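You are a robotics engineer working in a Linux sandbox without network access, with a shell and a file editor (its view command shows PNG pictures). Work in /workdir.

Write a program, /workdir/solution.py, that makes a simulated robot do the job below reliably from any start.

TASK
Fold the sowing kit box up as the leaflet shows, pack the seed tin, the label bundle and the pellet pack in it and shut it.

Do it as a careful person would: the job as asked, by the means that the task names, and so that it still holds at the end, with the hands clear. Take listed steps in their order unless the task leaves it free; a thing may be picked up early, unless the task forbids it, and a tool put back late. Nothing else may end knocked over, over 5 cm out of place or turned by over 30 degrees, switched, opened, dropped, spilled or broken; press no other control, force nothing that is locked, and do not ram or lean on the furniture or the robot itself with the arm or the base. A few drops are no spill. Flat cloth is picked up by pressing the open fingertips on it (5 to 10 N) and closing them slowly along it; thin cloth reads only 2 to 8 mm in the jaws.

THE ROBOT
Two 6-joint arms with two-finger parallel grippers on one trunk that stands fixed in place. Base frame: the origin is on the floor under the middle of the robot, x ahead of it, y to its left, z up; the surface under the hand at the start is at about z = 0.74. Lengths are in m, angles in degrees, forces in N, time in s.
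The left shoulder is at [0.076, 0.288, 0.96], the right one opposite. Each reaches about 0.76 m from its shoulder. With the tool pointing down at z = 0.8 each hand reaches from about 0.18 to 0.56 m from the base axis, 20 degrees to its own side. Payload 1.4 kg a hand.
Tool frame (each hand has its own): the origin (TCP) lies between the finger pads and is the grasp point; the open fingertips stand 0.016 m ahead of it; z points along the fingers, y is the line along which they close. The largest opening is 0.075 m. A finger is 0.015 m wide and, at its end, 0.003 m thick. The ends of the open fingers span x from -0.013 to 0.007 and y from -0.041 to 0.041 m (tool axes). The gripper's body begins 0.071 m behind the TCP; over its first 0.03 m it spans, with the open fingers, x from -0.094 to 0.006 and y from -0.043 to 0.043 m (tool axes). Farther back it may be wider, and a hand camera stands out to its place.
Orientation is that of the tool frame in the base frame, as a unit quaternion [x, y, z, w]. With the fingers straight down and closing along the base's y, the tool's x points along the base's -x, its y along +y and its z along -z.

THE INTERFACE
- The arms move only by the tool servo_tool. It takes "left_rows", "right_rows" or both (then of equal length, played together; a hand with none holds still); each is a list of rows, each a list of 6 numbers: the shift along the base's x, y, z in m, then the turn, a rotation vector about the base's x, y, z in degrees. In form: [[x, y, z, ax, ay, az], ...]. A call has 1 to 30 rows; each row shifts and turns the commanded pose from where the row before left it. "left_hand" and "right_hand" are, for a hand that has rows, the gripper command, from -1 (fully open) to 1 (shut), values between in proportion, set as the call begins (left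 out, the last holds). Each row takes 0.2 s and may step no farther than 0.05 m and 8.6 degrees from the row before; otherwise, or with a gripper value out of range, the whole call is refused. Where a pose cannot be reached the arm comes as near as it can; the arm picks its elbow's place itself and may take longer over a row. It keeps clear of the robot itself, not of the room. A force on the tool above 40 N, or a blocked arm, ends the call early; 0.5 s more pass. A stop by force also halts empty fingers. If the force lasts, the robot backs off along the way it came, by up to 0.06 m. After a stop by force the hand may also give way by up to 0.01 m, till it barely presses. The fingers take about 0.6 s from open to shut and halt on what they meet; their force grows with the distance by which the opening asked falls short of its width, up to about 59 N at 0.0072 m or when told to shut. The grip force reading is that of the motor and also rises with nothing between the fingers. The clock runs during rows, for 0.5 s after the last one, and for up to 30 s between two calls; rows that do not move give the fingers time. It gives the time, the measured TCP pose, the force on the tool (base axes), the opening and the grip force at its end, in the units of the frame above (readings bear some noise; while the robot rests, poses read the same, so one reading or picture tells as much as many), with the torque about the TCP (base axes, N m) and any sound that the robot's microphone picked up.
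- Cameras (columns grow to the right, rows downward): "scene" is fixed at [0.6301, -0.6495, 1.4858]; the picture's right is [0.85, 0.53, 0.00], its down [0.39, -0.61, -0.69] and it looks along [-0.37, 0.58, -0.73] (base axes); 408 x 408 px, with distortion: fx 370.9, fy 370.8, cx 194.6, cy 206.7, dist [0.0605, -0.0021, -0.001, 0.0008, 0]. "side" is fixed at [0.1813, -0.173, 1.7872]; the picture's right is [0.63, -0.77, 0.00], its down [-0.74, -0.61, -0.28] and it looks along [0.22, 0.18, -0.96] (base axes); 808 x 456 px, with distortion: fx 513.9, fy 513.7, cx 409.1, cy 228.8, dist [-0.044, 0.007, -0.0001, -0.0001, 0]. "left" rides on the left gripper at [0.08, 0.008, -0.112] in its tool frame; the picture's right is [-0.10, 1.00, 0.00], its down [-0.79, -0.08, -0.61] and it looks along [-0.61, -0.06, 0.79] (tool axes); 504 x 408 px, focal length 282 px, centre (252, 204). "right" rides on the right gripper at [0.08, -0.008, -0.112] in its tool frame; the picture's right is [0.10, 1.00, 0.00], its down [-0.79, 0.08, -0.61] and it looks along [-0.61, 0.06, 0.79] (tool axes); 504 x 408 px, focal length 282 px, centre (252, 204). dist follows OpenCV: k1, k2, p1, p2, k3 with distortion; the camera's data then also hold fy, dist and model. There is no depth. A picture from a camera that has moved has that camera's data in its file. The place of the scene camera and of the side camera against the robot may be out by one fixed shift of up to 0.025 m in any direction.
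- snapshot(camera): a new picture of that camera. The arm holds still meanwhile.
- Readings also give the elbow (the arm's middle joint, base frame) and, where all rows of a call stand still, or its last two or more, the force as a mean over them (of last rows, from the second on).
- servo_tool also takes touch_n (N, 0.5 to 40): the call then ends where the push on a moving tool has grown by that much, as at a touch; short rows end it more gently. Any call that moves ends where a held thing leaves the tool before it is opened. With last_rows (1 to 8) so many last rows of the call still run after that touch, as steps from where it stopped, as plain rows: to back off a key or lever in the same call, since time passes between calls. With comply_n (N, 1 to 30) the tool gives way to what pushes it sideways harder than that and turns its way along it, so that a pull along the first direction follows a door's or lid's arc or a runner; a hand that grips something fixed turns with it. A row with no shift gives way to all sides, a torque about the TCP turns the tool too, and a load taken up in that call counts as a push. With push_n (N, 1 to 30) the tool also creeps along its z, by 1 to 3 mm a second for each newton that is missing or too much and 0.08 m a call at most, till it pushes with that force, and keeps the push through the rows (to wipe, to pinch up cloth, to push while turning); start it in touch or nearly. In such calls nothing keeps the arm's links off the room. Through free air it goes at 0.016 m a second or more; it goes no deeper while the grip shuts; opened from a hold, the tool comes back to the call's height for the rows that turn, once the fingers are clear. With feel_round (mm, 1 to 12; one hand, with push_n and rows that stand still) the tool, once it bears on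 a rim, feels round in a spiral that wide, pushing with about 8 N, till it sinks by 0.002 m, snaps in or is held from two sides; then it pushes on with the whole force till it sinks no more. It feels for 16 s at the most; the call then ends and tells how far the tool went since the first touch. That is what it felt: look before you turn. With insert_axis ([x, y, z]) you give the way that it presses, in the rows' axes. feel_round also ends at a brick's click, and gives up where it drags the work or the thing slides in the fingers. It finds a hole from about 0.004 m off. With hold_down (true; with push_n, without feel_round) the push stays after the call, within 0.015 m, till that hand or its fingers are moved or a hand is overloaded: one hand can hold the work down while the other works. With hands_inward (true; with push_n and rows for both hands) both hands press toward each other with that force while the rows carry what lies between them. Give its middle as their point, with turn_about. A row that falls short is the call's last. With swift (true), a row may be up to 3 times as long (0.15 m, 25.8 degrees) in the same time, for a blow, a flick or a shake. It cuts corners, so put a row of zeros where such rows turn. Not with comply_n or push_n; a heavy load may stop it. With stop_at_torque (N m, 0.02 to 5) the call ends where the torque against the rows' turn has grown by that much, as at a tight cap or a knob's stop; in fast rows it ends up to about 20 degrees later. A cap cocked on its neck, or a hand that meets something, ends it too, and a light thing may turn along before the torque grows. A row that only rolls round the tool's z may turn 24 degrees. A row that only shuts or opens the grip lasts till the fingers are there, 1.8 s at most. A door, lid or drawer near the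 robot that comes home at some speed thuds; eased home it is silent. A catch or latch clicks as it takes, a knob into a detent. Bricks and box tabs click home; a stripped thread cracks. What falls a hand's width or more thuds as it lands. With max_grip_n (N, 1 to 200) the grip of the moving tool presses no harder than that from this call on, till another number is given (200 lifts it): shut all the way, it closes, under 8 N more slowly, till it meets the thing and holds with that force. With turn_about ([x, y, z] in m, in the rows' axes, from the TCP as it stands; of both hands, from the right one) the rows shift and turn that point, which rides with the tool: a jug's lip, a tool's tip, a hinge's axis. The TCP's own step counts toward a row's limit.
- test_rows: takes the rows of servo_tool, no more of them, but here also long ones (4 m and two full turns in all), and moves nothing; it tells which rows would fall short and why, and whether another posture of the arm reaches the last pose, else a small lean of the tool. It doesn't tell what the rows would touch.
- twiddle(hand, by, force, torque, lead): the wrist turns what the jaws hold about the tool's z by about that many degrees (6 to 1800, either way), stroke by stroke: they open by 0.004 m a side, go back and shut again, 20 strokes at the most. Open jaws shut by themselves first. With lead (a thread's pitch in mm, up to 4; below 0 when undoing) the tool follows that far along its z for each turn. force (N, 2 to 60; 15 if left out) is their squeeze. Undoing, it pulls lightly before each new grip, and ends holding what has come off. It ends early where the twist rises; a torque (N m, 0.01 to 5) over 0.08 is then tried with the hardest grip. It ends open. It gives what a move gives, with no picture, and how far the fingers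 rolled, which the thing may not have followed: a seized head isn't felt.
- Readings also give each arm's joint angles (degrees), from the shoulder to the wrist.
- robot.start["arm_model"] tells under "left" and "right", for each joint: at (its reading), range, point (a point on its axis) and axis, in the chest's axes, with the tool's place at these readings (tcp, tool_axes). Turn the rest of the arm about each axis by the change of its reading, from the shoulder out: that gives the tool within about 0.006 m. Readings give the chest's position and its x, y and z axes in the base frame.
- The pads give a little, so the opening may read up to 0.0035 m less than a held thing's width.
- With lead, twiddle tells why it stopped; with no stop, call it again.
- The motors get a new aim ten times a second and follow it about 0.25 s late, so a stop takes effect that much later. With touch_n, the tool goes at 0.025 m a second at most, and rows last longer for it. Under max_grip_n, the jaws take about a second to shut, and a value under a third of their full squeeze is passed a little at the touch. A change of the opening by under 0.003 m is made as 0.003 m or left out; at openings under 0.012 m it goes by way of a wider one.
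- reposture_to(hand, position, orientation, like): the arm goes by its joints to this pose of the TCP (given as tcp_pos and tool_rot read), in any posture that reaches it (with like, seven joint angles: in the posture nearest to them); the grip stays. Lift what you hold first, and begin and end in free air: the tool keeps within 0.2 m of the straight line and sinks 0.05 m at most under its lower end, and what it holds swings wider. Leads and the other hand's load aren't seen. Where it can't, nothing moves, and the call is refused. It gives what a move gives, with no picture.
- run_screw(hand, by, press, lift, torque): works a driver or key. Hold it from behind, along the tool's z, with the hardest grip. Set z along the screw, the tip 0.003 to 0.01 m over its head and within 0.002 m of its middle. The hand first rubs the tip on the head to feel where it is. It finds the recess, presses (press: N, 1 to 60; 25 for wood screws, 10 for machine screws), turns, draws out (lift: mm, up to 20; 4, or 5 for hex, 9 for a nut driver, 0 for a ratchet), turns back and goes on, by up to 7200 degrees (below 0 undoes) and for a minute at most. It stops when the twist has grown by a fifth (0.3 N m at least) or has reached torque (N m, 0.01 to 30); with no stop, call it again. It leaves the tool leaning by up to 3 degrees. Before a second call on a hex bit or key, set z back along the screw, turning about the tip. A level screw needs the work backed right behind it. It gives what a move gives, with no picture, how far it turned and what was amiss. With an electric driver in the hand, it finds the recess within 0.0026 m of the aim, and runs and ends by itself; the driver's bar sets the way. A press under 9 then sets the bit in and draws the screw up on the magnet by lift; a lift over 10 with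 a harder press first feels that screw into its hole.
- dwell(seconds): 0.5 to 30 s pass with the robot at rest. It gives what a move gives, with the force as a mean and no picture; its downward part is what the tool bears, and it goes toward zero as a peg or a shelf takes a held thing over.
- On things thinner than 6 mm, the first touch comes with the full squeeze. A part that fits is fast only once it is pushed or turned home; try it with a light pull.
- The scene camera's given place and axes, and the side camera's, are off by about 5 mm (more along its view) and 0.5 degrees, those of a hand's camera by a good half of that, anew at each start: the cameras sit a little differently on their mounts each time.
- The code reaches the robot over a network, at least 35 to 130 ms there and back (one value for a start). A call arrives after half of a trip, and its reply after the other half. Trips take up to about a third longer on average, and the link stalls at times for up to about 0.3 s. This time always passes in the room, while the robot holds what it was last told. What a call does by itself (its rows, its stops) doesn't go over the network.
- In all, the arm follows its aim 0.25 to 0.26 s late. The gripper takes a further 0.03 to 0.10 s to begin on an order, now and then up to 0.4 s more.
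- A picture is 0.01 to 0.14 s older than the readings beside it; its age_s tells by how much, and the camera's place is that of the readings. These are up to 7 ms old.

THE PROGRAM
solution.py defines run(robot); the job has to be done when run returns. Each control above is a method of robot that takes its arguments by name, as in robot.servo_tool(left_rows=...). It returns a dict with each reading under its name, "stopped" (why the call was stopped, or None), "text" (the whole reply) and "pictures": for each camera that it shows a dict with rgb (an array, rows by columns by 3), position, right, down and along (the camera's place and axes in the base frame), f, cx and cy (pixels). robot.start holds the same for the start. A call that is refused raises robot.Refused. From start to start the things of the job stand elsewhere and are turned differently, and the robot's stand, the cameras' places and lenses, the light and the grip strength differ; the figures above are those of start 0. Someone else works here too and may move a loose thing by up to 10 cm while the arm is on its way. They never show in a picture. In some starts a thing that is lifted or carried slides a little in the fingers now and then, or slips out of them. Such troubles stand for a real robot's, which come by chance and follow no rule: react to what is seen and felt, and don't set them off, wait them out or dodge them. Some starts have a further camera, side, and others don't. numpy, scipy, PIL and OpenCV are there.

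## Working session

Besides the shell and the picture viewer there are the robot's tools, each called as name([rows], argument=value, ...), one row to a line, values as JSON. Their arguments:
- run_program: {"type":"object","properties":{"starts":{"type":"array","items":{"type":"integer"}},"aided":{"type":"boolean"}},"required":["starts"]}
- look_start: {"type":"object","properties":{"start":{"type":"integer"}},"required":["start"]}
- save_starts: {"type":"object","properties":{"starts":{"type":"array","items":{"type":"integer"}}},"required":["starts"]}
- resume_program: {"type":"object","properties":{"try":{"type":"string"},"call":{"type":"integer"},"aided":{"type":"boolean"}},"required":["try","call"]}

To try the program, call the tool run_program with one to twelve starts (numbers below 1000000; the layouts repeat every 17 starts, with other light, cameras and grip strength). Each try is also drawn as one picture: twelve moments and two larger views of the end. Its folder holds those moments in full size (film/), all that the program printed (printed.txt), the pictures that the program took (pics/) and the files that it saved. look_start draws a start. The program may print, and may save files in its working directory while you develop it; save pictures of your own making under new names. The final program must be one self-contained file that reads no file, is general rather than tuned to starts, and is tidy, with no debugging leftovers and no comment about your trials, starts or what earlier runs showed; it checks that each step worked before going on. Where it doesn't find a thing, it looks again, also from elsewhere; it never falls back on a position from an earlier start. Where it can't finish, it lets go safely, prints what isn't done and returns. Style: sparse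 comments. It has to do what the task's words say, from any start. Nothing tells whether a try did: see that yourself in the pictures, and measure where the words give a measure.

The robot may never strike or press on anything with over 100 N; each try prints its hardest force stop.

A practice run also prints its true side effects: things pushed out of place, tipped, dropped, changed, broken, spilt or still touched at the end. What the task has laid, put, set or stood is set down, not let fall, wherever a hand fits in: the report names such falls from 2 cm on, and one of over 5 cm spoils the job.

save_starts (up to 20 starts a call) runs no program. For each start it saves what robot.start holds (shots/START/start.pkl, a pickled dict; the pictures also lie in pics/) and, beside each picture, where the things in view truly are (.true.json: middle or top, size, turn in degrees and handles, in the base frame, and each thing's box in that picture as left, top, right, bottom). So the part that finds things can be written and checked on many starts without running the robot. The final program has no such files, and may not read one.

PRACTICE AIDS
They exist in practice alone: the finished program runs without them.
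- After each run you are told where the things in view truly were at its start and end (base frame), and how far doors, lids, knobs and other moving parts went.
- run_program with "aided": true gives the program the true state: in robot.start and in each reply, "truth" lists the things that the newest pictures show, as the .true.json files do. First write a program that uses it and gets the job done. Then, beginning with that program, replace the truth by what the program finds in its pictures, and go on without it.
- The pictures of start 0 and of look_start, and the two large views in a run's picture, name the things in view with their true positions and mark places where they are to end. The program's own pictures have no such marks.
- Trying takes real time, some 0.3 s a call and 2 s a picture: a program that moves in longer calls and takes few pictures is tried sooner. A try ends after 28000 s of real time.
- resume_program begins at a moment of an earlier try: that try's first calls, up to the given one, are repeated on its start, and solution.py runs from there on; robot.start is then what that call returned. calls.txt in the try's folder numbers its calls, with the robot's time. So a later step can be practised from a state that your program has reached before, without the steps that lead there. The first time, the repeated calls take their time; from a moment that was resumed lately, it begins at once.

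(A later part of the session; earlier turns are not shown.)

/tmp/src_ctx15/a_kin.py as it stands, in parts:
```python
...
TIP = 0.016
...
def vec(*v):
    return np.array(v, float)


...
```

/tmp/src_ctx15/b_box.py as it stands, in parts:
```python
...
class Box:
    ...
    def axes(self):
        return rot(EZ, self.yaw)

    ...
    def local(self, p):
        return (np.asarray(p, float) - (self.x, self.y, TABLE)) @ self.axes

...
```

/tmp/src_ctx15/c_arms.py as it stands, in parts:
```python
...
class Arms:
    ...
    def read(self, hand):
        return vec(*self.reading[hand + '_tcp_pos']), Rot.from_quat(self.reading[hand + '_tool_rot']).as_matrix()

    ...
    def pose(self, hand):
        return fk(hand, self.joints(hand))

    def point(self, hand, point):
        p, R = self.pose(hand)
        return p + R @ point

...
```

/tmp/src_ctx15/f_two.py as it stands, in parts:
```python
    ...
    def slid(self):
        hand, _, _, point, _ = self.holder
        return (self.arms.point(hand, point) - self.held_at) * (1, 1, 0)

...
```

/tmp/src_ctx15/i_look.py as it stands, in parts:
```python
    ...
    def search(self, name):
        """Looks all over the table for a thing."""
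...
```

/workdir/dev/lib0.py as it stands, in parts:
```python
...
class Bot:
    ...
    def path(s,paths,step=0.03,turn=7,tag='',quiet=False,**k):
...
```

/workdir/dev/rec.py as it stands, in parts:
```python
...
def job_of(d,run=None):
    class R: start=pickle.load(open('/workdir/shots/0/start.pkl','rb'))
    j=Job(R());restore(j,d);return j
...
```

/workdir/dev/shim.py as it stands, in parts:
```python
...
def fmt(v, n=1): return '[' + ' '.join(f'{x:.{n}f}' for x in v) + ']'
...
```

```bash
cd /workdir; awk '/STEP shut the lid 2/{g=1} /STEP shut the lid 3/{g=0} g' runs/081_start2/out.txt | cut -c1-200 | grep -v "^      err" ; grep -B3 "STEP shut the lid 2" runs/081_start2/out.txt | cut -c1-250; echo; awk '/STEP shut the lid 1/{g=1} /STEP shut the lid 3/{g=0} g' runs/081_start5/out.txt | cut -c1-200 | grep -v "^      err"
```

```text
STEP shut the lid 2
shut 39.1 left 1 0 right [-0.00 -0.79 0.62] [-1.00 0.00 -0.00]
#902 L[-14 425 245] w0 f[0 0 1]  box 386 -41 -0.1
#903 R[-4 -111 79] w0 f[-1 1 0]  box 386 -41 -0.2
#904 R[-2 -88 40] w0 f[-0 0 0] 
#905 L[5 198 95] w48 f[0 1 -0] 
#906 L[7 170 57] w48 f[0 0 -0]  box 386 -41 -0.1
#907 L[3 130 53] w48 f[1 -1 0]  box 386 -41 -0.2
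#908 L[2 132 54] w48 f[-1 0 1] 
#909 L[-1 131 54] w48 f[-1 -1 2] 
#910 L[3 110 55] w48 f[0 -0 0] R[-3 -81 40] w0 f[-1 0 0] BW=59
#911 L[-1 101 61] w48 f[-3 -1 2] R[-3 -85 37] w0 f[0 -1 -1] BW=64 L=44
#912 L[-1 88 63] w48 f[0 -0 0] R[-1 -82 37] w0 f[-0 0 1] BW=71 L=46 box 386 -44 -0.9
#913 L[-1 75 61] w48 f[1 -0 -2] R[-2 -79 37] w0 f[0 1 0] BW=79 L=50 box 386 -45 -0.9
#914 L[-1 65 55] w48 f[0 -2 -2] R[-3 -79 36] w0 f[1 1 -0] BW=88 L=51 LBE=90
#915 L[-2 59 48] w48 f[1 -2 0] R[-5 -79 38] w0 f[0 2 0] BW=90 L=68 box 386 -44 -0.9
#916 L[-2 59 46] w48 f[2 1 -3] R[-2 -81 37] w0 f[0 0 -2] L=71
#917 R[-7 -111 114] w0 f[-0 -0 1] 
#918 R[-6 -72 116] w0 f[-2 0 1] 
#919 L[-2 59 46] w48 f[0 -1 -1] R[-5 -63 105] w0 f[-1 0 -0] L=72
#920 L[-1 60 46] w48 f[0 -2 -4] R[-7 -60 94] w0 f[1 1 -1]  box 386 -45 -0.9
#921 L[-0 61 44] w48 f[0 -1 -2] R[-6 -59 83] w0 f[1 1 -1] BW=88 L=80 LF=71
#922 L[-0 61 43] w48 f[2 -4 -2] R[-7 -57 83] w0 f[2 4 -2] BW=86 L=81 LF=69 LBE=89 box 387 -45 -0.2
#923 L[-1 59 44] w48 f[-0 -7 -2] R[-7 -57 82] w0 f[1 9 -2] L=82 LF=68
#924 L[-1 58 42] w48 f[1 -5 -6] R[-6 -60 70] w0 f[0 5 -2] BW=87 L=86 LF=51 LBE=90 LLW=102 box 387 -44 -0.2
#925 L[-1 57 42] w48 f[-0 -1 -6] R[-2 -42 66] w0 f[1 -1 -0] BW=91 L=84 LF=49 LBE=91 RBE=91 box 387 -52 -0.9
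#926 L[-2 58 43] w48 f[3 -6 -10] R[-2 -42 62] w0 f[-0 0 -1] L=85 LF=40 LBE=92 RBE=92
#927 L[-1 59 43] w48 f[1 -1 -10] R[-6 -61 110] w0 f[-2 0 2] 
#928 R[-7 -45 105] w0 f[0 0 -0] 
#929 R[-5 -46 60] w0 f[0 -0 -0] BW=90 L=86 LF=35
#930 R[-6 -46 57] w0 f[2 0 -5] L=87 LF=24
#931 R[-5 -46 54] w0 f[-0 0 -8] L=88 LF=12
#932 L[-2 77 117] w48 f[2 -0 0] 
#933 R[-7 -44 135] w0 f[-1 -0 0] BW=82 L=63 LF=38
#934 L[-62 134 236] w0 f[-1 0 0] LF=39
#936 R[-65 -110 240] w0 f[-0 -0 0] BW=50 L=52 LF=40 LBE=90
LOOK #937 t1676 cpu4.1 box 386 -51 -0.8 err -1.4 0.8 0.0 FW=90(+2) WT=80(-13) IW=100(+11) BW=50(+28) L=52(-33) LF=40(+21) LS=92(-3) LFE=90 LBE=90(+6) LLW=102(-10) RS=92 RFE=90(-2) RBE=92?(+7) RLW=90(+
#898 R[-64 -118 299] w0 f[1 -0 -0] 
#900 L[-61 146 301] w0 f[1 1 1]  box 386 -41 -0.2
LOOK #901 t1624 cpu1.3 box 385 -43 -0.8 err -1.3 -1.8 -0.6 FW=90(+2) WT=80(-13) IW=100(+11) BW=49(-2) L=42(+4) LF=75(+3) LS=92(-3) LFE=90 LBE=89(+7) LLW=103(-11) RS=92 RFE=90(-2) RBE=90?(+10) RLW=90(+2) bundle[11 -2]-1
STEP shut the lid 2

STEP shut the lid 1
shut 38.4 left 1 0 right [-0.00 -0.79 0.62] [-1.00 0.00 -0.00]
#1225 L[-4 412 236] w0 f[-1 0 -0] 
#1226 R[1 -112 80] w0 f[0 0 0] 
#1227 R[0 -87 40] w0 f[-0 -0 -1] 
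#1228 L[-9 247 63] w48 f[-0 -1 0] 
#1229 L[-8 216 23] w48 f[-1 -1 -0] 
#1230 L[-5 206 23] w48 f[1 0 -1]  stopped in row 3 (left hand): the force on the tool passed its limit at 40 N (the readings are from after the stop); the
TROUBLE stopped in row 3 (left hand): the force on the tool passed its limit at 40 N (the readings are from after the stop); the commanded pose is now the measured one
#1231 L[-5 206 23] w48 f[0 0 -0] 
#1232 L[-6 248 99] w48 f[0 0 -0] 
#1233 R[0 -87 41] w0 f[-0 1 -0] 
#1234 R[-0 -126 118] w0 f[1 -0 1] 
#1235 L[5 411 244] w48 f[-0 -1 -0] 
#1236 R[-24 -349 241] w0 f[-1 0 -0] 
#1237 R[-67 31 293] w0 f[1 0 -0] 
#1239 L[-71 234 263] w0 f[-0 0 0] 
LOOK #1240 t2288 cpu4.4 box 375 -31 2.3 err 0.1 -0.9 0.2 FW=89(+2) WT=87(-5) IW=92(+6) BW=37(-6) L=0(+7) LF=57 LS=89 LFE=90(-6) LBE=91(+8) LLW=102(-7) RS=90?(+4) RFE=90?(-6) RBE=86? RLW=103(+4)
STEP shut the lid 2
shut 38.5 left 1 0 right [-0.00 -0.79 0.62] [-1.00 0.00 -0.00]
#1241 L[4 409 247] w0 f[1 0 0] 
#1242 R[5 -110 77] w0 f[-0 -1 -0] 
#1243 R[3 -87 38] w0 f[0 1 -2] 
#1244 R[1 -86 36] w0 f[-0 -0 -0] 
#1245 L[-1 243 69] w48 f[-0 -0 0] 
#1246 L[-1 212 29] w48 f[-1 -0 -1] 
#1247 L[-1 174 27] w48 f[-1 -1 1] BW=39
#1248 L[0 156 29] w48 f[-1 -1 0] R[-1 -79 36] w0 f[1 0 0] BW=44
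#1249 L[-3 155 43] w48 f[-2 -1 1] R[-1 -80 35] w0 f[1 -0 -1] BW=47 L=1 RBE=87
#1250 L[-4 144 50] w48 f[-2 -0 1] R[2 -81 34] w0 f[0 -0 0] BW=53 box 375 -31 2.1
#1251 L[-1 127 56] w48 f[-0 -0 1] R[2 -81 34] w0 f[-0 0 0] BW=65 RBE=88
#1252 L[-2 112 62] w48 f[0 -1 2] R[-5 -80 33] w0 f[0 1 0] BW=74 L=2 RBE=89 box 377 -31 1.1
#1253 L[-8 98 66] w48 f[-0 -2 1] R[-5 -79 35] w0 f[-0 1 -0] BW=84 L=3 box 375 -31 2.1
#1254 L[-6 85 66] w48 f[1 -3 0] R[1 -80 35] w0 f[0 1 -0] BW=90 L=6 RBE=90 box 375 -30 2.1
#1255 L[7 76 60] w48 f[-0 -5 -2] R[-1 -78 34] w0 f[-0 2 0] FW=90 BW=91 L=22 LBE=92 box 375 -32 2.8
#1256 L[6 66 55] w48 f[-1 -4 -2] R[-0 -77 34] w0 f[1 3 0] L=42 box 374 -32 3.2
#1257 L[5 59 50] w48 f[-2 -3 0] R[2 -78 36] w0 f[1 3 -0] BW=90 L=63 box 373 -31 3.2
#1258 L[6 60 50] w48 f[-1 -0 -3] R[-1 -80 33] w0 f[0 0 0] FW=89 L=62
#1259 R[-0 -116 119] w0 f[0 0 2] L=63
#1260 R[2 -74 121] w0 f[-2 1 0] 
#1261 L[6 59 50] w48 f[-0 -1 -3] R[3 -66 110] w0 f[0 -1 0] L=64
#1262 L[6 61 48] w48 f[-0 -1 -1] R[1 -66 97] w0 f[-0 2 -1] BW=89 L=69 LF=62
#1263 L[6 61 46] w48 f[3 -3 -3] R[1 -61 86] w0 f[1 3 -2] BW=85 L=75 LF=80 LBE=90 RBE=89 box 373 -30 3.2
#1264 L[5 60 47] w48 f[0 -5 -2] R[5 -53 82] w0 f[1 5 -1] LF=114 LBE=89
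#1265 L[5 61 45] w48 f[-0 -6 -9] R[5 -53 73] w0 f[-1 6 1] BW=86 L=78 LF=129
#1266 L[5 60 45] w48 f[-1 -6 -9] R[5 -53 65] w0 f[-0 6 1] BW=89 L=79 LF=137 LBE=90 RBE=90
#1267 L[5 59 45] w48 f[1 -7 -10] R[4 -54 57] w0 f[-1 6 2] BW=90 L=82 LF=140
#1268 L[6 60 38] w48 f[1 -1 -8] R[4 -71 102] w0 f[-0 0 1] L=93 LF=87 LBE=91 box 372 -32 3.0
#1269 R[2 -39 101] w0 f[-1 -0 -0] 
#1270 R[3 -40 51] w0 f[-0 1 1] 
#1271 R[2 -42 47] w0 f[1 -1 -3] 
#1272 R[3 -44 45] w0 f[1 1 -7] 
#1273 L[3 71 120] w48 f[0 -0 1] LS=90 box 372 -32 2.9
#1274 R[2 -39 128] w0 f[-0 -1 1] BW=88 L=94 LF=86 RBE=89 box 372 -32 3.0
#1275 L[-59 136 240] w0 f[-0 0 1]  box 372 -32 2.9
#1277 R[-71 -112 236] w0 f[-1 -0 0]  box 372 -32 3.0
LOOK #1278 t2346 cpu3.2 box 373 -32 2.8 err 0.6 -0.3 -0.2 FW=89(+2) WT=87(-5) IW=92(+6) BW=88 L=94(-6) LF=86(+28) LS=90 LFE=90(-6) LBE=91(+8) LLW=102(-10) RS=90(+4) RFE=90(-6) RBE=89?(-5) RLW=103(-11)
#1279 L[17 412 242] w0 f[-0 1 -0]  box 372 -32 2.9
#1280 R[-25 -344 237] w0 f[-0 -0 -1]  box 372 -32 3.0
DONE
```

```bash
cd /workdir; awk '/STEP shut the lid 1/{g=1} /STEP shut the lid 3/{g=0} g' runs/081_start6/out.txt | cut -c1-200 | grep -v "^      err" | tail -32; ls runs/081_start2/film | head -20; cat dev/tk.py | head -60
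```

```text
#916 L[-7 136 58] w48 f[-1 -1 0] R[-5 -78 39] w0 f[-0 1 0] BW=60 box 367 -27 -1.1
#917 L[-7 120 62] w48 f[-0 -2 0] R[-4 -78 38] w0 f[0 0 1] BW=70 L=2
#918 L[-5 106 63] w48 f[0 -1 1] R[-7 -79 39] w0 f[1 1 -1] BW=79 box 368 -26 -1.7
#919 L[-8 93 63] w48 f[1 -1 -1] R[-8 -78 39] w0 f[0 0 -1] BW=88 L=3
#920 L[-9 82 62] w48 f[0 -3 -1] R[-11 -78 40] w0 f[-0 2 -1] BW=91 L=12 LBE=98 box 368 -25 -1.1
#921 L[-10 73 60] w48 f[2 -4 -3] R[-12 -77 41] w0 f[1 5 -1] L=28 LBE=100 RBE=100 box 367 -26 -1.1
#922 L[-9 64 54] w48 f[0 -5 -2] R[-7 -77 41] w0 f[-0 4 -1] L=47 box 366 -25 -0.2
#923 L[-10 58 51] w48 f[2 -2 -0] R[-3 -77 41] w0 f[1 4 -0] L=63 box 367 -24 -0.9
#924 L[-10 61 49] w48 f[-2 1 -3] R[-1 -85 34] w0 f[0 -0 0] 
#925 R[-5 -116 115] w0 f[-2 0 1]  box 367 -24 -0.7
#926 R[-1 -73 118] w0 f[-0 1 0] L=64
#927 L[-10 61 48] w48 f[-0 -1 -4] R[-0 -66 107] w0 f[-0 1 0]  box 367 -24 -0.9
#928 L[-9 61 46] w48 f[1 -1 -2] R[-1 -65 95] w0 f[2 2 -2] BW=89 L=70 LF=59 LBE=98 box 366 -24 -0.7
#929 L[-9 63 46] w48 f[-1 -2 -2] R[-1 -60 86] w0 f[0 5 -2] BW=86 L=77 LF=75 LBE=93 RBE=93 box 366 -24 -0.2
#930 L[-9 60 46] w48 f[-1 -7 -3] R[-1 -55 83] w0 f[1 8 -1] LF=109 LBE=90 RBE=90 box 366 -22 -0.2
#931 L[-10 59 47] w48 f[1 -10 -2] R[-1 -54 83] w0 f[-0 8 -2] LF=113 LBE=89 RBE=89
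#932 L[-10 61 44] w48 f[0 -5 -7] R[-1 -56 69] w0 f[0 7 0] L=82 LF=122 LLW=96 box 366 -22 -0.4
#933 L[-10 61 43] w48 f[0 -7 -11] R[-1 -58 59] w0 f[-1 7 3] BW=87 L=86 LF=123 LBE=90 RBE=90 box 366 -21 -0.4
#934 L[-11 61 43] w48 f[2 -7 -13] R[-0 -59 50] w0 f[-1 7 2] L=89 box 366 -21 -0.9
#935 L[-11 59 39] w48 f[-1 -3 -10] R[-1 -79 95] w0 f[1 -1 1] BW=91 L=92 LF=88 LBE=92 RBE=92 box 366 -22 -0.9
#936 R[-4 -40 100] w0 f[-1 1 0] 
#937 R[-3 -41 49] w0 f[-0 -1 0] 
#938 R[-4 -43 46] w0 f[1 1 -3] 
#939 R[-4 -44 45] w0 f[-0 -1 -6]  box 366 -22 -0.7
#940 L[-16 75 113] w48 f[-2 1 0] BW=90 RLW=102 box 366 -22 -0.6
#941 R[-4 -40 129] w0 f[-0 1 1] BW=88 L=94 LF=85 box 366 -22 -0.7
#942 L[-65 126 233] w0 f[0 0 -0] 
#944 R[-60 -128 236] w0 f[-0 -0 0] 
LOOK #945 t1690 cpu4.0 box 365 -22 -0.5 err -1.4 -0.0 0.2 FW=90 WT=81(+9) IW=98(-9) BW=88 L=94(-7) LF=85(+30) LS=92(-3) LFE=90 LBE=92(+7) LLW=96(-4) RS=92(+3) RFE=90 RBE=92(+9) RLW=102(-10) bundle[6 5
#946 L[-11 414 243] w0 f[-0 -0 1] 
#947 R[3 -359 238] w0 f[-1 0 0]  box 366 -22 -0.6
DONE
00_0s.png
01_64s.png
02_117s.png
03_168s.png
04_265s.png
05_412s.png
06_632s.png
07_823s.png
08_1019s.png
09_1194s.png
10_1474s.png
11_1810s.png
# offline check of track on recorded looks:  tk.py [shake] [run ...]
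import sys;sys.path.insert(0,'/workdir/dev')
from rec import *
import time,os
shake=float(sys.argv[1]);runs=sys.argv[2:] or [os.path.basename(d) for d in sorted(glob.glob('/workdir/runs/07[7-9]*')+glob.glob('/workdir/runs/08*'))]
rng=np.random.default_rng(1);bad=n=0;cpu=0;E=[]
for run in runs:
    if not os.path.exists(f'/workdir/runs/{run}/rec.pkl'): continue
    for r in records(run):
        if r['kind']!='look' or len(r['shots'])<2 or 'sowing kit box' not in r['truth']: continue
        j=job_of(r['before']);V=views_of(r,j);T=true_box(r);b=j.box
        if shake:
            a=rng.uniform(0,360);d=shake*rng.uniform(0.3,1);b=Box(b.x+d*cosd(a),b.y+d*sind(a),b.yaw+rng.uniform(-200,200)*shake,b.angles)
        r['changed']+=['lid flap']*('shut' in r['doing'] and 'lid flap' not in r['changed']);j.box=b;LOG.clear();t=time.process_time();b=j.eyes.track(V,b,r['changed'],r['loose']);cpu+=time.process_time()-t
        e={SHORT[k]:b.angles[k]-T.angles[k] for k in PANELS if k in r['seen'] or k in r['changed']}
        if 'IW' in e: e['IW']+=e.pop('WT',0)
        e.pop('WT',0)
        pe=np.hypot(b.x-T.x,b.y-T.y)*1e3;ye=wrap(b.yaw-T.yaw);n+=1;E.append((pe,abs(ye)))
        if LOG: print('   ',run,r['n'],[(x,round(T.angles[' '.join(x.split()[1:-3])])) for x in LOG])
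        if pe>6 or abs(ye)>2 or max(map(abs,e.values()),default=0)>9:
            bad+=1;inv={v:k for k,v in SHORT.items()}
            print(run,r['n'],r['doing'][:22],f'pose {pe:.0f} {ye:.1f}',' '.join(f'{k}={T.angles[inv[k]]:.0f}({v:+.0f})' for k,v in e.items() if abs(v)>6),flush=True)
print('bad',bad,'of',n,'cpu',round(cpu/n,2),'median/90%',np.percentile(E,[50,90],axis=0).round(1).tolist())
```

```bash
cd /workdir; cat dev/rec.py | head -50; grep -l "STEP shut the lid" runs/*/out.txt | tr '\n' ' '; cat src/h_items.py
```

```text
import sys;sys.path.insert(0,'/workdir/dev')
from plan import *
import cv2,json
def records(run):
    f=open(glob.glob(f'/workdir/runs/{run}*/rec.pkl')[0],'rb');out=[]
    try:
        while True: out.append(pickle.load(f))
    except EOFError: return out
def job_of(d,run=None):
    class R: start=pickle.load(open('/workdir/shots/0/start.pkl','rb'))
    j=Job(R());restore(j,d);return j
def views_of(r,j):
    V=[]
    for h,p,w in r['shots']:
        p=dict(p);p['rgb']=cv2.imdecode(np.frombuffer(p['rgb'],'u1'),1)
        v=View(h,p,j.eyes.mounts[h],w,j.eyes.tints.get(h));j.eyes.tints[h]=v.tint;j.eyes.place(v);V.append(v)
    return V
def true_box(r):
    s=Spy.__new__(Spy);s.truth=r['truth'];s.fresh={k:r['truth'][k] for k in r['seen']};return s.box()
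def draw(v,box=None,items=(),k=1):
    im=cv2.resize(np.clip(v.rgb,0,255).astype('u1'),None,fx=k,fy=k,interpolation=cv2.INTER_CUBIC)
    if box:
        p,uv,n,o,outer,_=v.edges(box,PANELS)
        for a,b in zip(uv,outer): cv2.circle(im,tuple((a*k*16-8).astype(int)),12,(255,0,0) if b else (0,255,0),-1,cv2.LINE_AA,4)
    for i in items:
        for sh in (1,0.22)[:1+('bundle' in i.name)]: cv2.polylines(im,[cv2.convexHull((v.project(i.points(sh))*k*16-8).astype('i4'))],True,(255,0,255),1,cv2.LINE_AA,4)
    return im
def save(ims,cols=3,name='m'):
    ims=list(ims);ims+=[0*ims[0]]*(-len(ims)%cols)
    cv2.imwrite(f'/workdir/pics/{name}.png',np.vstack([np.hstack(ims[i:i+cols]) for i in range(0,len(ims),cols)])[...,::-1])
runs/077_start0/out.txt runs/080_start7/out.txt runs/081_start2/out.txt runs/081_start4/out.txt runs/081_start5/out.txt runs/081_start6/out.txt 
    def grasps(self, item):
        """Ways to take a thing across its width: the tool's axes in its frame and the tool's point at its middle."""
        turn, lean, flip = grid(range(0, 180, 20) if item.round else [0], (0, 15, -15, 30, -30, 40, -40, 48, -48), (1, -1))
        R = vec(*[rot(EZ, t) @ astride(EY, 0, a, f) for t, a, f in zip(turn, lean, flip)])
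        depth = (0.008 - 0.0055 * np.abs(sind(lean))) / cosd(lean)
        return R, np.c_[0 * lean - 0.001, 0 * lean, TIP - depth], np.abs(lean)

    def carries(self, item, goals):
        """For each way to take a thing its best goals, by merit. Goals are (cost, place, yaw)."""
        costs, places, yaws = map(np.array, zip(*goals))
        costs = costs + 0.02 * np.abs(wrap(yaws - item.yaw))
        R, points, leans = self.grasps(item)
        slabs, found = raised([self.box]), []

        def merits(hand, q, margin, width):
            return worth(np.minimum(margin - 3, self.rooms(hand, q, width, slabs)))

        for hand in HANDS:
            axes = rot(EZ, item.yaw) @ R
            start = merits(hand, *ik(hand, item.place + GRASP - apply(axes, points), axes), min(item.size[1] + 0.03, WIDE)) - 0.2 * leans
            for i in np.argsort(-start)[:min(np.isfinite(start).sum(), 50)]:
                axes = rot(EZ, yaws) @ R[i]
                q, margin = ik(hand, places + GRASP - axes @ points[i], axes)
                k = np.argsort(np.where(margin > 6, costs, np.inf))[:50]
                total = start[i] + merits(hand, q[k], margin[k], item.size[1] + 0.004) - costs[k] - self.whim()
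                n = np.argmax(total)
                if total[n] > -np.inf:
                    found.append((total[n], hand, R[i], points[i], Item(item.name, places[k[n]], yaws[k[n]])))
        return sorted(found, key=lambda f: -f[0])

    def carry_path(self, hand, item, goal, R, point):
        """The lowest way from where a thing lies to above its goal, and its cost."""
        heights, slabs = vec(0.012, 0.036, 0.064, 0.1, 0.14, 0.19), raised([self.box])
        things = slabs + [other.slab() for name, other in self.items.items() if name != item.name]
        across = unit(np.cross(goal.place - item.place, EZ) + 1e-6)
        routes = [[(item.place + goal.place) / 2 + d * across] for d in (0, -0.08, 0.08)]
        routes += [self.box.world(np.c_[np.full(len(ys), x), ys, np.zeros(len(ys))]) for x in (-0.14, 0.14) for ys in ([0], [0.25, 0.06])]
        best, result, turn = np.inf, None, wrap(goal.yaw - item.yaw)
        for route, turn in itertools.product(routes, (turn, turn - 360 * np.sign(turn))[:1 + (abs(turn) > 90)]):
            knots = [item.place, *route, goal.place]
            way = np.vstack([np.linspace(a, b, int(np.linalg.norm(b - a) / 0.012) + 8) for a, b in zip(knots, knots[1:])])
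            frames = rot(EZ, item.yaw + turn * np.minimum(np.linspace(0, 1.3, len(way)), 1))[:, None]
            places = way[:, None] * (1, 1, 0) + (TABLE + heights[:, None]) * EZ
            q, margin = ik(hand, places + GRASP - frames @ R @ point, frames @ R)
            if margin.max(1).min() < 2:
                continue
            load = places[..., None, :] + item.outline() @ np.swapaxes(frames, -1, -2)
            free = (margin > 2) & (self.rooms(hand, q, item.size[1], slabs) > 0) & (slab_gap(load, things) > 0.008)
            free &= (self.leaflet.gap(np.concatenate([load, 0 * load[..., :1]], -1)) > 0.01) & (self.on_table(places) > 0)
            level = np.maximum.accumulate(np.r_[free.argmax(1)[1:], free[-1].argmax()])
            cost = 300 * np.maximum(heights[level], 4 * heights[level] - 0.2).sum() * np.linalg.norm(np.diff(way, axis=0), axis=1).mean()
            if free[np.arange(len(way)), level].all() and cost < best:
                best, result = cost, q[np.arange(len(way)), level]
        return result, best

    def carry(self, name, goals):
        """Takes a thing to the best of these goals; tells whether there was a way to one."""
        arms, item = self.arms, self.items[name]
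        self.taken, best, plan = name, -np.inf, None
        for merit, hand, R, point, goal in self.carries(item, goals)[:40]:
            if merit - 5 > best:
                total = merit - self.carry_path(hand, item, goal, R, point)[1]
                if total > best:
                    best, plan = total, (hand, R, point, goal)
        if plan is None:
            return False
        hand, R, point, goal = plan
        say('carry', name, round(best, 1), hand, fmt(-(rot(EZ, item.yaw) @ R)[:, 2], 2), 'to', fmt(goal.place * 1e3, 0), round(goal.yaw))
        self.park(OTHER[hand])
        axes, width = rot(EZ, item.yaw) @ R, item.size[1]
        self.travel(hand, moved(hand, solve(hand, item.place + GRASP, axes, point), 0.08 * EZ), min(width + 0.035, WIDE))
        item = self.look_again(hand, item)
        axes, (path, _) = rot(EZ, item.yaw) @ R, self.carry_path(hand, item, goal, R, point)
        if path is None:
            raise Trouble(f'the {name} lies otherwise than it seemed')
        lead = arms.settle(hand, item.place + GRASP + 0.025 * EZ, axes, point, 0.002)
        arms.move(hand, solve(hand, item.place + GRASP + lead, axes, point), step=0.01)
        lead = arms.settle(hand, item.place + GRASP, axes, point, 0.002, lead)
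        held = arms.jaws(hand, 0, GRIP)
        say('  held', round(held * 1e3, 1))
        if abs(held - width) > 0.007:
            raise Trouble(f'the {name} is not in the jaws')
        axes = rot(EZ, goal.yaw) @ R
        arms.move(hand, path, step=0.025, carry=True)
        above = np.r_[goal.place[:2], fk(hand, path[-1])[0][2] + (axes @ point)[2]]
        lead = arms.settle(hand, above, axes, point, 0.002, carry=True)
        arms.move(hand, solve(hand, goal.place + GRASP + lead + 0.008 * EZ, axes, point), step=0.012, carry=True)
        lead = arms.settle(hand, goal.place + GRASP + 0.005 * EZ, axes, point, 0.002, lead, carry=True)
        arms.move(hand, solve(hand, goal.place + GRASP + lead, axes, point, -2 * EZ), step=0.005)
        self.items[name] = goal
        arms.jaws(hand, held + 0.009)
        here = solve(hand, arms.point(hand, point), axes, point)
        arms.move(hand, [moved(hand, here, h * EZ) for h in (0.02, 0.05, 0.08)], step=0.02)
        return True

    def look_again(self, hand, item):
        """Makes sure, from just above it, that a thing still lies where it was seen."""
        self.arms.move(hand, [self.arms.aimed(hand)])
        self.note_items([self.eyes.take(hand)], [item.name])
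        seen = self.items.get(item.name)
        if seen is None:
            raise Trouble(f'the {item.name} is gone')
        seen.yaw = item.yaw + (0 if item.round else wrap(seen.yaw - item.yaw, 180))
        if np.linalg.norm(seen.place - item.place) > 0.025 or abs(seen.yaw - item.yaw) > 15:
            raise Trouble(f'the {item.name} has moved')
        return seen

    def pull(self, item):
        """Draws a thing that cannot be grasped where it lies toward a hand, under a fingertip."""
        arms, options = self.arms, []
        swing, tilt, spin = grid((-20, 0, 20), (0, 20, 35, 45, 52, 58, 63), range(0, 360, 30))
        for hand, along, bearing in itertools.product(HANDS, (0, -0.25, 0.25), (0, -30, 30, -60, 60)):
            place = Item(item.name, item.place, item.yaw).place + item.size[2] * EZ + along * item.size[0] * rot(EZ, item.yaw)[:, 0]
            toward = np.degrees(np.arctan2(*(shoulder(hand) - place)[1::-1]))
            way = np.linspace(0, 0.1, 4)[:, None] * rot(EZ, toward + bearing)[:, 0]
            others = [other.slab() for other in self.items.values() if other.name != item.name] + self.box.slabs()
            if slab_gap((item.points() + way[1:, None]).reshape(-1, 3), others) > 0.005:
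                R = leaning(toward + swing, tilt, spin)
                q, margin = ik(hand, (place + way)[:, None] - R @ NOSE, R)
                keywords = dict(width=0, slabs=raised([self.box]), other=arm_spheres(OTHER[hand], PARK[OTHER[hand]], WIDE))
                options += [(0.1 * (tilt[i] + abs(bearing)) + 20 * abs(along), hand, q[:, i], margin[:, i].min(), keywords,
                             (hand, R[i], place, way[-1])) for i in range(len(R))]
        hand, R, place, way = self.choose(options, 'the ' + item.name)
        say('pull', item.name, hand, fmt(-R[:, 2], 2), fmt(place * 1e3, 0), fmt(way * 1e3, 0))
        point = vec(low_corner(R), 0, TIP)
        self.park(OTHER[hand])
        self.travel(hand, moved(hand, solve(hand, place, R, point), 0.05 * EZ), 0)
        lead = arms.settle(hand, place + 0.008 * EZ, R, point, 0.003)
        arms.move(hand, [solve(hand, place + lead + t * way, R, point, -3 * EZ) for t in np.linspace(0, 1, 6)], step=0.01)
        arms.move(hand, [solve(hand, place + way + h * EZ, R, point) for h in (0.01, 0.06)], step=0.02)
        self.items[item.name] = Item(item.name, item.place + way, item.yaw)

    def workspace(self):
        """Points that the blank covers on its way home, with those that the fingers need round it there."""
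        box, home = self.box, self.home
        way = vec(home.x - box.x, home.y - box.y, wrap(home.yaw - box.yaw))
        card = np.vstack([MARKS[name][0][::3] for name in PANELS] + [MARKS[name][2] for name in PANELS])
        around = grid(np.arange(-0.14, 0.15, 0.02), np.arange(-0.19, 0.34, 0.02), [0]).T
        return np.vstack([Box(*(vec(box.x, box.y, box.yaw) + t * way)).world(card) for t in np.linspace(0, 1, 8)] + [home.world(around)])

    def on_table(self, points):
        """How far inside the table's edge each point lies."""
        return -(points[..., :2] @ self.table[:, :2].T + self.table[:, 2]).max(-1)

    def in_the_way(self, item):
        return cdist(item.points()[:, :2], self.workspace()[:, :2]).min() < 0.012

    def put_aside(self, name):
        item, workspace, goals = self.items[name], self.workspace()[:, :2], []
        others = np.vstack([other.points()[:, :2] for other in self.items.values() if other.name != name] + [[[0, 0]]])
        for x, y, yaw in grid(np.arange(0.24, 0.62, 0.02), np.arange(-0.5, 0.51, 0.02), (0, 90)[:2 - item.round]).T:
            there = Item(name, (x, y, TABLE), yaw)
            points = there.points()[:16]
            if self.on_table(points).min() > 0.015 and cdist(points[:, :2], others).min() > 0.04:
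                room = cdist(points[:, :2], workspace).min()
                reach = min(np.linalg.norm((there.place - shoulder(h))[:2]) for h in HANDS)
                if room > 0.022:
                    cost = 15 * np.linalg.norm(there.place - item.place) + 150 * (max(0.04 - room, 0) + max(reach - 0.46, 0))
                    cost += 25 * np.linalg.norm(there.place - self.home.world(vec(0, 0, 0)))
                    goals += [(cost, there.place, yaw + a) for a in (range(0, 360, 45) if item.round else (0, 180))]
        if not goals:
            raise OutOfReach(f'no place to put the {name} aside')
        if not self.carry(name, goals):
            self.pull(item)

    def packed(self, name):
        return name in self.items and (np.abs(self.box.local(self.items[name].place)[:2]) < 0.072).all()

    def relocate(self, box):
        """Notes a new state of the box, with the things in it."""
        for name, item in self.items.items():
            if self.packed(name):
                self.items[name] = Item(name, box.world(self.box.local(item.place)), item.yaw + box.yaw - self.box.yaw)
        self.box = box

    def pack(self, name):
        box, goals = self.box, []
        inside = [other.slab() for other in self.items.values() if self.packed(other.name)]
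        for mirror in (1, -1):
            slots = {n: Item(n, box.world(vec(mirror * x, y, CARD)), box.yaw + yaw) for n, (x, y, yaw) in PLACES.items() if not self.packed(n)}
            crowded = sum(slab_gap((slot.points() + slot.place) / 2, inside) < 0.004 for slot in slots.values())
            slot = slots[name]
            for dx, dy, turn in grid((0, -0.005, 0.005), (0, -0.006, 0.006), range(0, 360, 20 if slot.round else 180)).T:
                there = Item(name, slot.place + box.axes @ (dx, dy, 0), slot.yaw + turn)
                on_top = slab_gap((there.points() + there.place) / 2, inside) < 0.004
                goals.append((600 * np.hypot(dx, dy) + 100 * (crowded + on_top), there.place + 0.02 * on_top * EZ, there.yaw))
        if not self.carry(name, goals):
            if self.astray() > 1:
                raise OutOfReach(f'no way to carry the {name} to the box')
            self.put_aside(name)
```

```bash
cd /workdir; cat > dev/lidest.py <<'E'
import sys;sys.path.insert(0,'/workdir/dev')
from rec import *
import re
for run in sys.argv[1:]:
    txt=open(f'/workdir/runs/{run}/out.txt').read()
    f=open(f'/workdir/runs/{run}/states.pkl','rb');S={}
    try:
        while True: d=pickle.load(f);S.setdefault(d['n'],d)
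    except EOFError: pass
    for part in txt.split('STEP shut the lid')[1:]:
        part=part.split('LOOK')[0]
        m=re.search(r'shut [\d.]+ (\w+) (-?1) (-?\d+)',part)
        if not m: continue
        hand,flip=m[1],int(m[2]);ns=[int(x) for x in re.findall(r'^#(\d+)',part,re.M)]
        print(run,hand,flip)
        for n in ns[10:26]:
            d=S[n];j=job_of(d['job']);j.arms.reading=d['reading'];j.holder=d['holder'];j.held_at=d['held_at']
            T=d['truth'];b=j.box
            if not j.holder: continue
            up=b.local(j.arms.point(hand,vec(0.0015,-flip*(0.024+0.0015),TIP))-j.slid());R=b.axes.T@j.arms.pose(hand)[1]
            lo=b.local(j.arms.point(hand,vec(0.0015,flip*(0.024+0.0015),TIP))-j.slid())
            est=np.degrees(np.arctan2(up[2]-0.0495,up[1]-0.0765))
            print('  ',n,'up',fmt(up*1e3),'lo',fmt(lo*1e3),'roll',round(np.degrees(np.arctan2(R[1,2],-R[2,2]))),'est',round(est),'true',round(T['back wall']['now']),round(T['lid']['now']),round(T['back wall']['now']+T['lid']['now']),'LF',round(T['lid flap']['now']))
E
python dev/lidest.py 077_start0 080_start7 081_start2 081_start4 081_start5 081_start6 | awk '/start/||($(NF-2)>135&&$(NF-2)<170)' | cut -c1-130 | head -120
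```

```text
077_start0 left 1
   887 up [-1.2 48.6 77.8] lo [-1.7 76.6 35.2] roll -57 est 135 true 89 50 139 LF 61
   888 up [0.9 41.2 67.9] lo [0.8 76.4 31.0] roll -46 est 152 true 90 67 158 LF 61
   889 up [-2.0 45.8 66.3] lo [-2.2 81.1 29.5] roll -46 est 151 true 90 69 159 LF 61
   890 up [0.5 83.8 66.5] lo [0.2 119.1 29.7] roll -46 est 67 true 90 69 159 LF 61
   891 up [1.0 41.0 66.5] lo [0.8 76.4 29.7] roll -46 est 154 true 90 69 159 LF 61
   892 up [1.0 41.0 66.5] lo [0.8 76.4 29.7] roll -46 est 154 true 90 69 159 LF 61
   893 up [1.0 41.0 66.4] lo [0.8 76.4 29.6] roll -46 est 155 true 90 69 160 LF 61
   894 up [0.6 41.4 68.4] lo [0.8 76.4 31.3] roll -47 est 152 true 90 67 158 LF 61
   895 up [0.7 41.3 66.9] lo [0.8 76.4 29.9] roll -46 est 154 true 89 72 160 LF 61
   896 up [0.5 41.1 66.8] lo [0.8 76.4 30.1] roll -46 est 154 true 86 76 162 LF 75
   897 up [0.5 41.3 67.7] lo [0.8 76.4 30.7] roll -46 est 153 true 85 76 161 LF 93
   898 up [-0.3 42.5 73.8] lo [0.8 76.4 35.7] roll -48 est 144 true 85 66 150 LF 122
077_start0 left 1
   925 up [-0.6 51.6 79.2] lo [-0.0 79.7 36.7] roll -56 est 130 true 86 52 138 LF 66
   926 up [-0.1 42.1 71.7] lo [-0.5 76.7 34.2] roll -47 est 147 true 90 63 153 LF 66
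   927 up [-1.5 46.4 66.8] lo [-1.7 82.2 30.4] roll -45 est 150 true 88 72 160 LF 66
   928 up [-0.8 82.7 67.0] lo [-0.9 118.4 30.6] roll -45 est 71 true 88 72 160 LF 66
   929 up [-0.3 40.9 67.0] lo [-0.5 76.7 30.7] roll -45 est 154 true 88 72 160 LF 66
   930 up [-0.3 40.9 67.0] lo [-0.5 76.7 30.7] roll -45 est 154 true 88 72 160 LF 66
   931 up [-0.3 40.8 67.0] lo [-0.5 76.7 30.8] roll -45 est 154 true 88 72 160 LF 66
   932 up [-0.7 41.1 67.6] lo [-0.5 76.7 31.1] roll -46 est 153 true 90 69 159 LF 66
   933 up [-0.6 40.8 66.6] lo [-0.5 76.7 30.4] roll -45 est 154 true 87 75 162 LF 70
   934 up [-0.7 40.7 66.4] lo [-0.5 76.7 30.3] roll -45 est 155 true 86 77 162 LF 84
   935 up [-0.6 40.9 67.6] lo [-0.5 76.7 31.2] roll -45 est 153 true 86 76 162 LF 92
   936 up [-0.4 36.2 63.0] lo [-0.5 76.7 32.0] roll -37 est 162 true 86 80 166 LF 109
   937 up [-0.3 33.2 59.7] lo [-0.5 76.7 33.2] roll -31 est 167 true 86 83 169 LF 110
080_start7 left 1
080_start7 left 1
   1004 up [0.5 62.8 80.4] lo [0.5 99.1 44.6] roll -45 est 114 true 53 83 136 LF 45
   1005 up [2.7 53.4 85.7] lo [1.0 89.3 49.5] roll -45 est 123 true 65 72 136 LF 45
   1006 up [3.8 50.4 86.7] lo [2.4 86.1 50.2] roll -46 est 125 true 69 68 136 LF 45
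080_start7 left 1
   1056 up [2.6 57.1 78.4] lo [3.2 93.6 42.8] roll -44 est 124 true 70 68 138 LF 45
   1057 up [-3.4 43.7 70.7] lo [-2.9 80.7 35.5] roll -44 est 147 true 80 74 154 LF 45
   1058 up [-2.0 39.8 66.0] lo [-2.1 76.1 30.1] roll -45 est 156 true 87 74 160 LF 45
   1059 up [-2.0 40.3 66.0] lo [-2.0 76.4 29.9] roll -45 est 156 true 87 74 160 LF 45
   1060 up [0.4 41.4 66.3] lo [0.2 77.3 30.0] roll -45 est 155 true 86 74 160 LF 45
   1061 up [-0.0 41.2 66.4] lo [0.0 76.8 29.9] roll -46 est 154 true 86 74 160 LF 45
   1062 up [-2.3 42.9 66.6] lo [-2.5 78.6 30.2] roll -46 est 153 true 86 74 159 LF 45
   1063 up [-2.2 42.9 67.7] lo [-2.6 78.8 31.5] roll -45 est 152 true 85 74 158 LF 45
   1064 up [1.1 42.3 69.1] lo [0.8 78.2 32.9] roll -45 est 150 true 85 74 158 LF 45
   1065 up [1.8 42.1 68.1] lo [1.9 77.9 31.8] roll -45 est 152 true 85 74 158 LF 45
   1066 up [0.7 42.6 69.2] lo [0.9 78.3 32.8] roll -45 est 150 true 85 73 158 LF 45
   1067 up [-0.8 42.5 69.4] lo [-0.6 78.2 32.9] roll -46 est 150 true 85 73 158 LF 45
   1068 up [-1.3 46.0 65.1] lo [-1.3 82.3 29.3] roll -45 est 153 true 82 79 161 LF 45
   1069 up [0.0 84.2 65.1] lo [0.1 120.5 29.3] roll -45 est 64 true 81 79 161 LF 45
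081_start2 left 1
   863 up [-1.9 47.1 74.8] lo [-2.8 75.2 32.2] roll -57 est 139 true 91 48 139 LF 57
   864 up [1.4 40.2 68.4] lo [1.4 75.5 31.6] roll -46 est 152 true 91 64 154 LF 57
   865 up [2.3 41.9 66.7] lo [1.8 77.5 30.3] roll -46 est 154 true 91 65 156 LF 57
   866 up [3.2 79.1 66.8] lo [2.7 114.7 30.4] roll -46 est 81 true 91 65 156 LF 57
   867 up [1.9 39.9 66.7] lo [1.4 75.5 30.3] roll -46 est 155 true 91 66 156 LF 57
   868 up [1.9 39.9 66.7] lo [1.4 75.5 30.3] roll -46 est 155 true 91 66 156 LF 57
   869 up [1.4 40.0 67.0] lo [1.4 75.5 30.4] roll -46 est 154 true 91 66 157 LF 63
   870 up [1.6 39.8 65.3] lo [1.4 75.5 28.9] roll -45 est 157 true 88 73 161 LF 77
   871 up [1.5 39.7 65.1] lo [1.4 75.5 28.8] roll -45 est 157 true 86 77 162 LF 94
   872 up [-0.1 41.8 76.3] lo [1.4 75.5 38.1] roll -49 est 142 true 83 62 145 LF 131
   873 up [0.9 37.2 73.1] lo [1.4 75.5 39.5] roll -41 est 149 true 82 63 145 LF 127
081_start2 left 1
   914 up [2.6 49.8 76.5] lo [2.7 78.0 34.0] roll -56 est 135 true 88 51 139 LF 75
   915 up [3.2 39.9 66.9] lo [3.2 75.2 30.0] roll -46 est 155 true 90 68 158 LF 75
   916 up [0.6 42.3 63.7] lo [-0.0 78.2 27.5] roll -45 est 157 true 90 71 162 LF 75
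   917 up [6.3 72.7 64.0] lo [5.7 108.7 27.8] roll -45 est 105 true 90 71 162 LF 75
   918 up [3.8 39.3 64.0] lo [3.2 75.2 27.8] roll -45 est 159 true 90 71 162 LF 75
   919 up [3.9 39.3 64.1] lo [3.2 75.2 27.9] roll -45 est 159 true 90 72 162 LF 75
   920 up [3.6 39.3 63.7] lo [3.2 75.2 27.5] roll -45 est 159 true 90 72 162 LF 75
   921 up [3.6 38.9 61.5] lo [3.2 75.2 25.6] roll -45 est 162 true 88 80 167 LF 71
   922 up [3.6 39.0 61.5] lo [3.2 75.2 25.5] roll -45 est 162 true 86 81 168 LF 69
   923 up [3.7 39.0 62.0] lo [3.2 75.2 26.0] roll -45 est 162 true 86 82 168 LF 68
081_start2 left 1
   948 up [0.0 52.3 79.1] lo [0.5 80.3 36.5] roll -57 est 129 true 83 54 137 LF 40
   949 up [-1.7 41.2 67.1] lo [-2.0 76.0 29.8] roll -47 est 154 true 90 67 157 LF 40
   950 up [-1.4 41.3 61.9] lo [-2.0 77.4 25.9] roll -45 est 161 true 89 77 166 LF 40
   951 up [-0.3 78.9 61.7] lo [-1.0 115.1 25.8] roll -45 est 79 true 89 77 166 LF 40
   952 up [-1.4 39.8 61.7] lo [-2.0 76.0 25.8] roll -45 est 162 true 89 77 166 LF 40
   953 up [-1.3 39.7 61.8] lo [-2.0 76.0 25.9] roll -45 est 162 true 89 77 166 LF 40
   954 up [-1.4 39.8 61.3] lo [-2.0 76.0 25.4] roll -45 est 162 true 90 77 167 LF 40
   955 up [-1.6 40.1 62.1] lo [-2.0 76.0 25.8] roll -45 est 161 true 89 77 166 LF 40
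   956 up [-1.9 40.1 62.7] lo [-2.0 76.0 26.4] roll -45 est 160 true 89 76 166 LF 40
081_start2 left 1
   981 up [4.6 55.8 93.1] lo [4.9 82.6 49.6] roll -58 est 115 true 82 56 138 LF 37
   982 up [3.8 47.8 92.7] lo [4.6 74.1 49.1] roll -59 est 124 true 91 56 146 LF 37
   983 up [3.6 45.5 90.4] lo [3.8 74.0 48.1] roll -56 est 127 true 91 56 146 LF 37
   984 up [3.7 40.8 87.4] lo [3.9 73.4 48.2] roll -50 est 133 true 91 56 146 LF 37
   985 up [3.8 40.2 87.2] lo [3.9 72.9 48.0] roll -50 est 134 true 91 56 146 LF 37
   986 up [4.0 43.4 86.1] lo [2.7 79.0 49.6] roll -46 est 132 true 87 56 143 LF 37
   987 up [8.4 79.9 86.1] lo [7.2 115.5 49.6] roll -46 est 85 true 87 56 143 LF 37
   988 up [5.1 37.2 86.1] lo [3.9 72.9 49.6] roll -46 est 137 true 87 56 143 LF 37
   989 up [5.0 37.0 86.0] lo [3.9 72.9 49.8] roll -45 est 137 true 88 56 144 LF 37
   993 up [3.7 33.1 81.3] lo [3.9 72.9 49.3] roll -39 est 144 true 81 61 142 LF 38
   994 up [3.7 30.2 78.4] lo [3.9 72.9 50.4] roll -33 est 148 true 83 63 146 LF 36
   995 up [3.7 28.2 76.3] lo [3.9 72.9 51.7] roll -29 est 151 true 83 66 149 LF 34
   996 up [3.6 26.7 68.4] lo [3.9 72.9 46.7] roll -25 est 159 true 85 72 157 LF -22
081_start4 left 1
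   861 up [-1.2 43.1 70.9] lo [-1.0 75.9 31.9] roll -50 est 147 true 91 55 146 LF 55
   862 up [3.4 45.4 69.8] lo [3.8 81.1 33.4] roll -46 est 147 true 91 57 148 LF 55
   863 up [-0.2 83.0 69.7] lo [0.1 118.7 33.3] roll -46 est 72 true 91 57 148 LF 55
   864 up [-1.4 40.2 69.7] lo [-1.0 75.9 33.3] roll -46 est 151 true 91 57 148 LF 55
   865 up [-1.4 40.1 69.6] lo [-1.0 75.9 33.2] roll -45 est 151 true 90 58 148 LF 62
   866 up [-1.5 40.5 70.6] lo [-1.0 75.9 33.8] roll -46 est 150 true 90 62 152 LF 80
   867 up [-1.2 40.5 68.2] lo [-1.0 75.9 31.5] roll -46 est 153 true 90 66 156 LF 83
   868 up [-1.1 40.6 68.2] lo [-1.0 75.9 31.4] roll -46 est 152 true 89 66 156 LF 99
   869 up [-1.5 41.0 71.7] lo [-1.0 75.9 34.5] roll -47 est 148 true 90 60 151 LF 111
081_start5 left 1
081_start5 left 1
   1257 up [1.4 38.7 68.9] lo [1.9 73.9 32.0] roll -46 est 153 true 90 63 153 LF 57
   1258 up [4.3 42.4 68.5] lo [4.5 77.9 31.9] roll -46 est 151 true 90 62 153 LF 57
   1259 up [3.0 77.6 68.2] lo [3.0 113.2 31.6] roll -46 est 87 true 90 63 153 LF 57
   1260 up [1.8 38.3 68.2] lo [1.9 73.9 31.6] roll -46 est 154 true 90 63 153 LF 57
   1261 up [1.9 38.3 67.8] lo [1.9 73.9 31.4] roll -46 est 154 true 90 64 154 LF 57
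   1262 up [1.9 38.1 66.0] lo [1.9 73.9 29.7] roll -45 est 157 true 89 69 158 LF 62
   1263 up [1.8 37.6 64.3] lo [1.9 73.9 28.5] roll -45 est 159 true 85 75 160 LF 80
   1264 up [1.8 37.8 64.9] lo [1.9 73.9 28.8] roll -45 est 158 true 85 75 161 LF 114
   1265 up [2.4 33.4 60.7] lo [1.9 73.9 29.7] roll -37 est 165 true 86 78 165 LF 129
   1266 up [2.0 30.4 58.6] lo [1.9 73.9 32.1] roll -31 est 169 true 89 79 168 LF 137
081_start6 left 1
   922 up [-5.3 45.7 74.9] lo [-4.8 75.4 33.4] roll -54 est 141 true 91 47 138 LF 58
   923 up [-8.2 38.1 68.9] lo [-8.8 73.4 32.1] roll -46 est 153 true 91 63 154 LF 58
   924 up [-10.7 47.9 66.8] lo [-9.7 84.0 30.7] roll -45 est 149 true 91 63 154 LF 58
```

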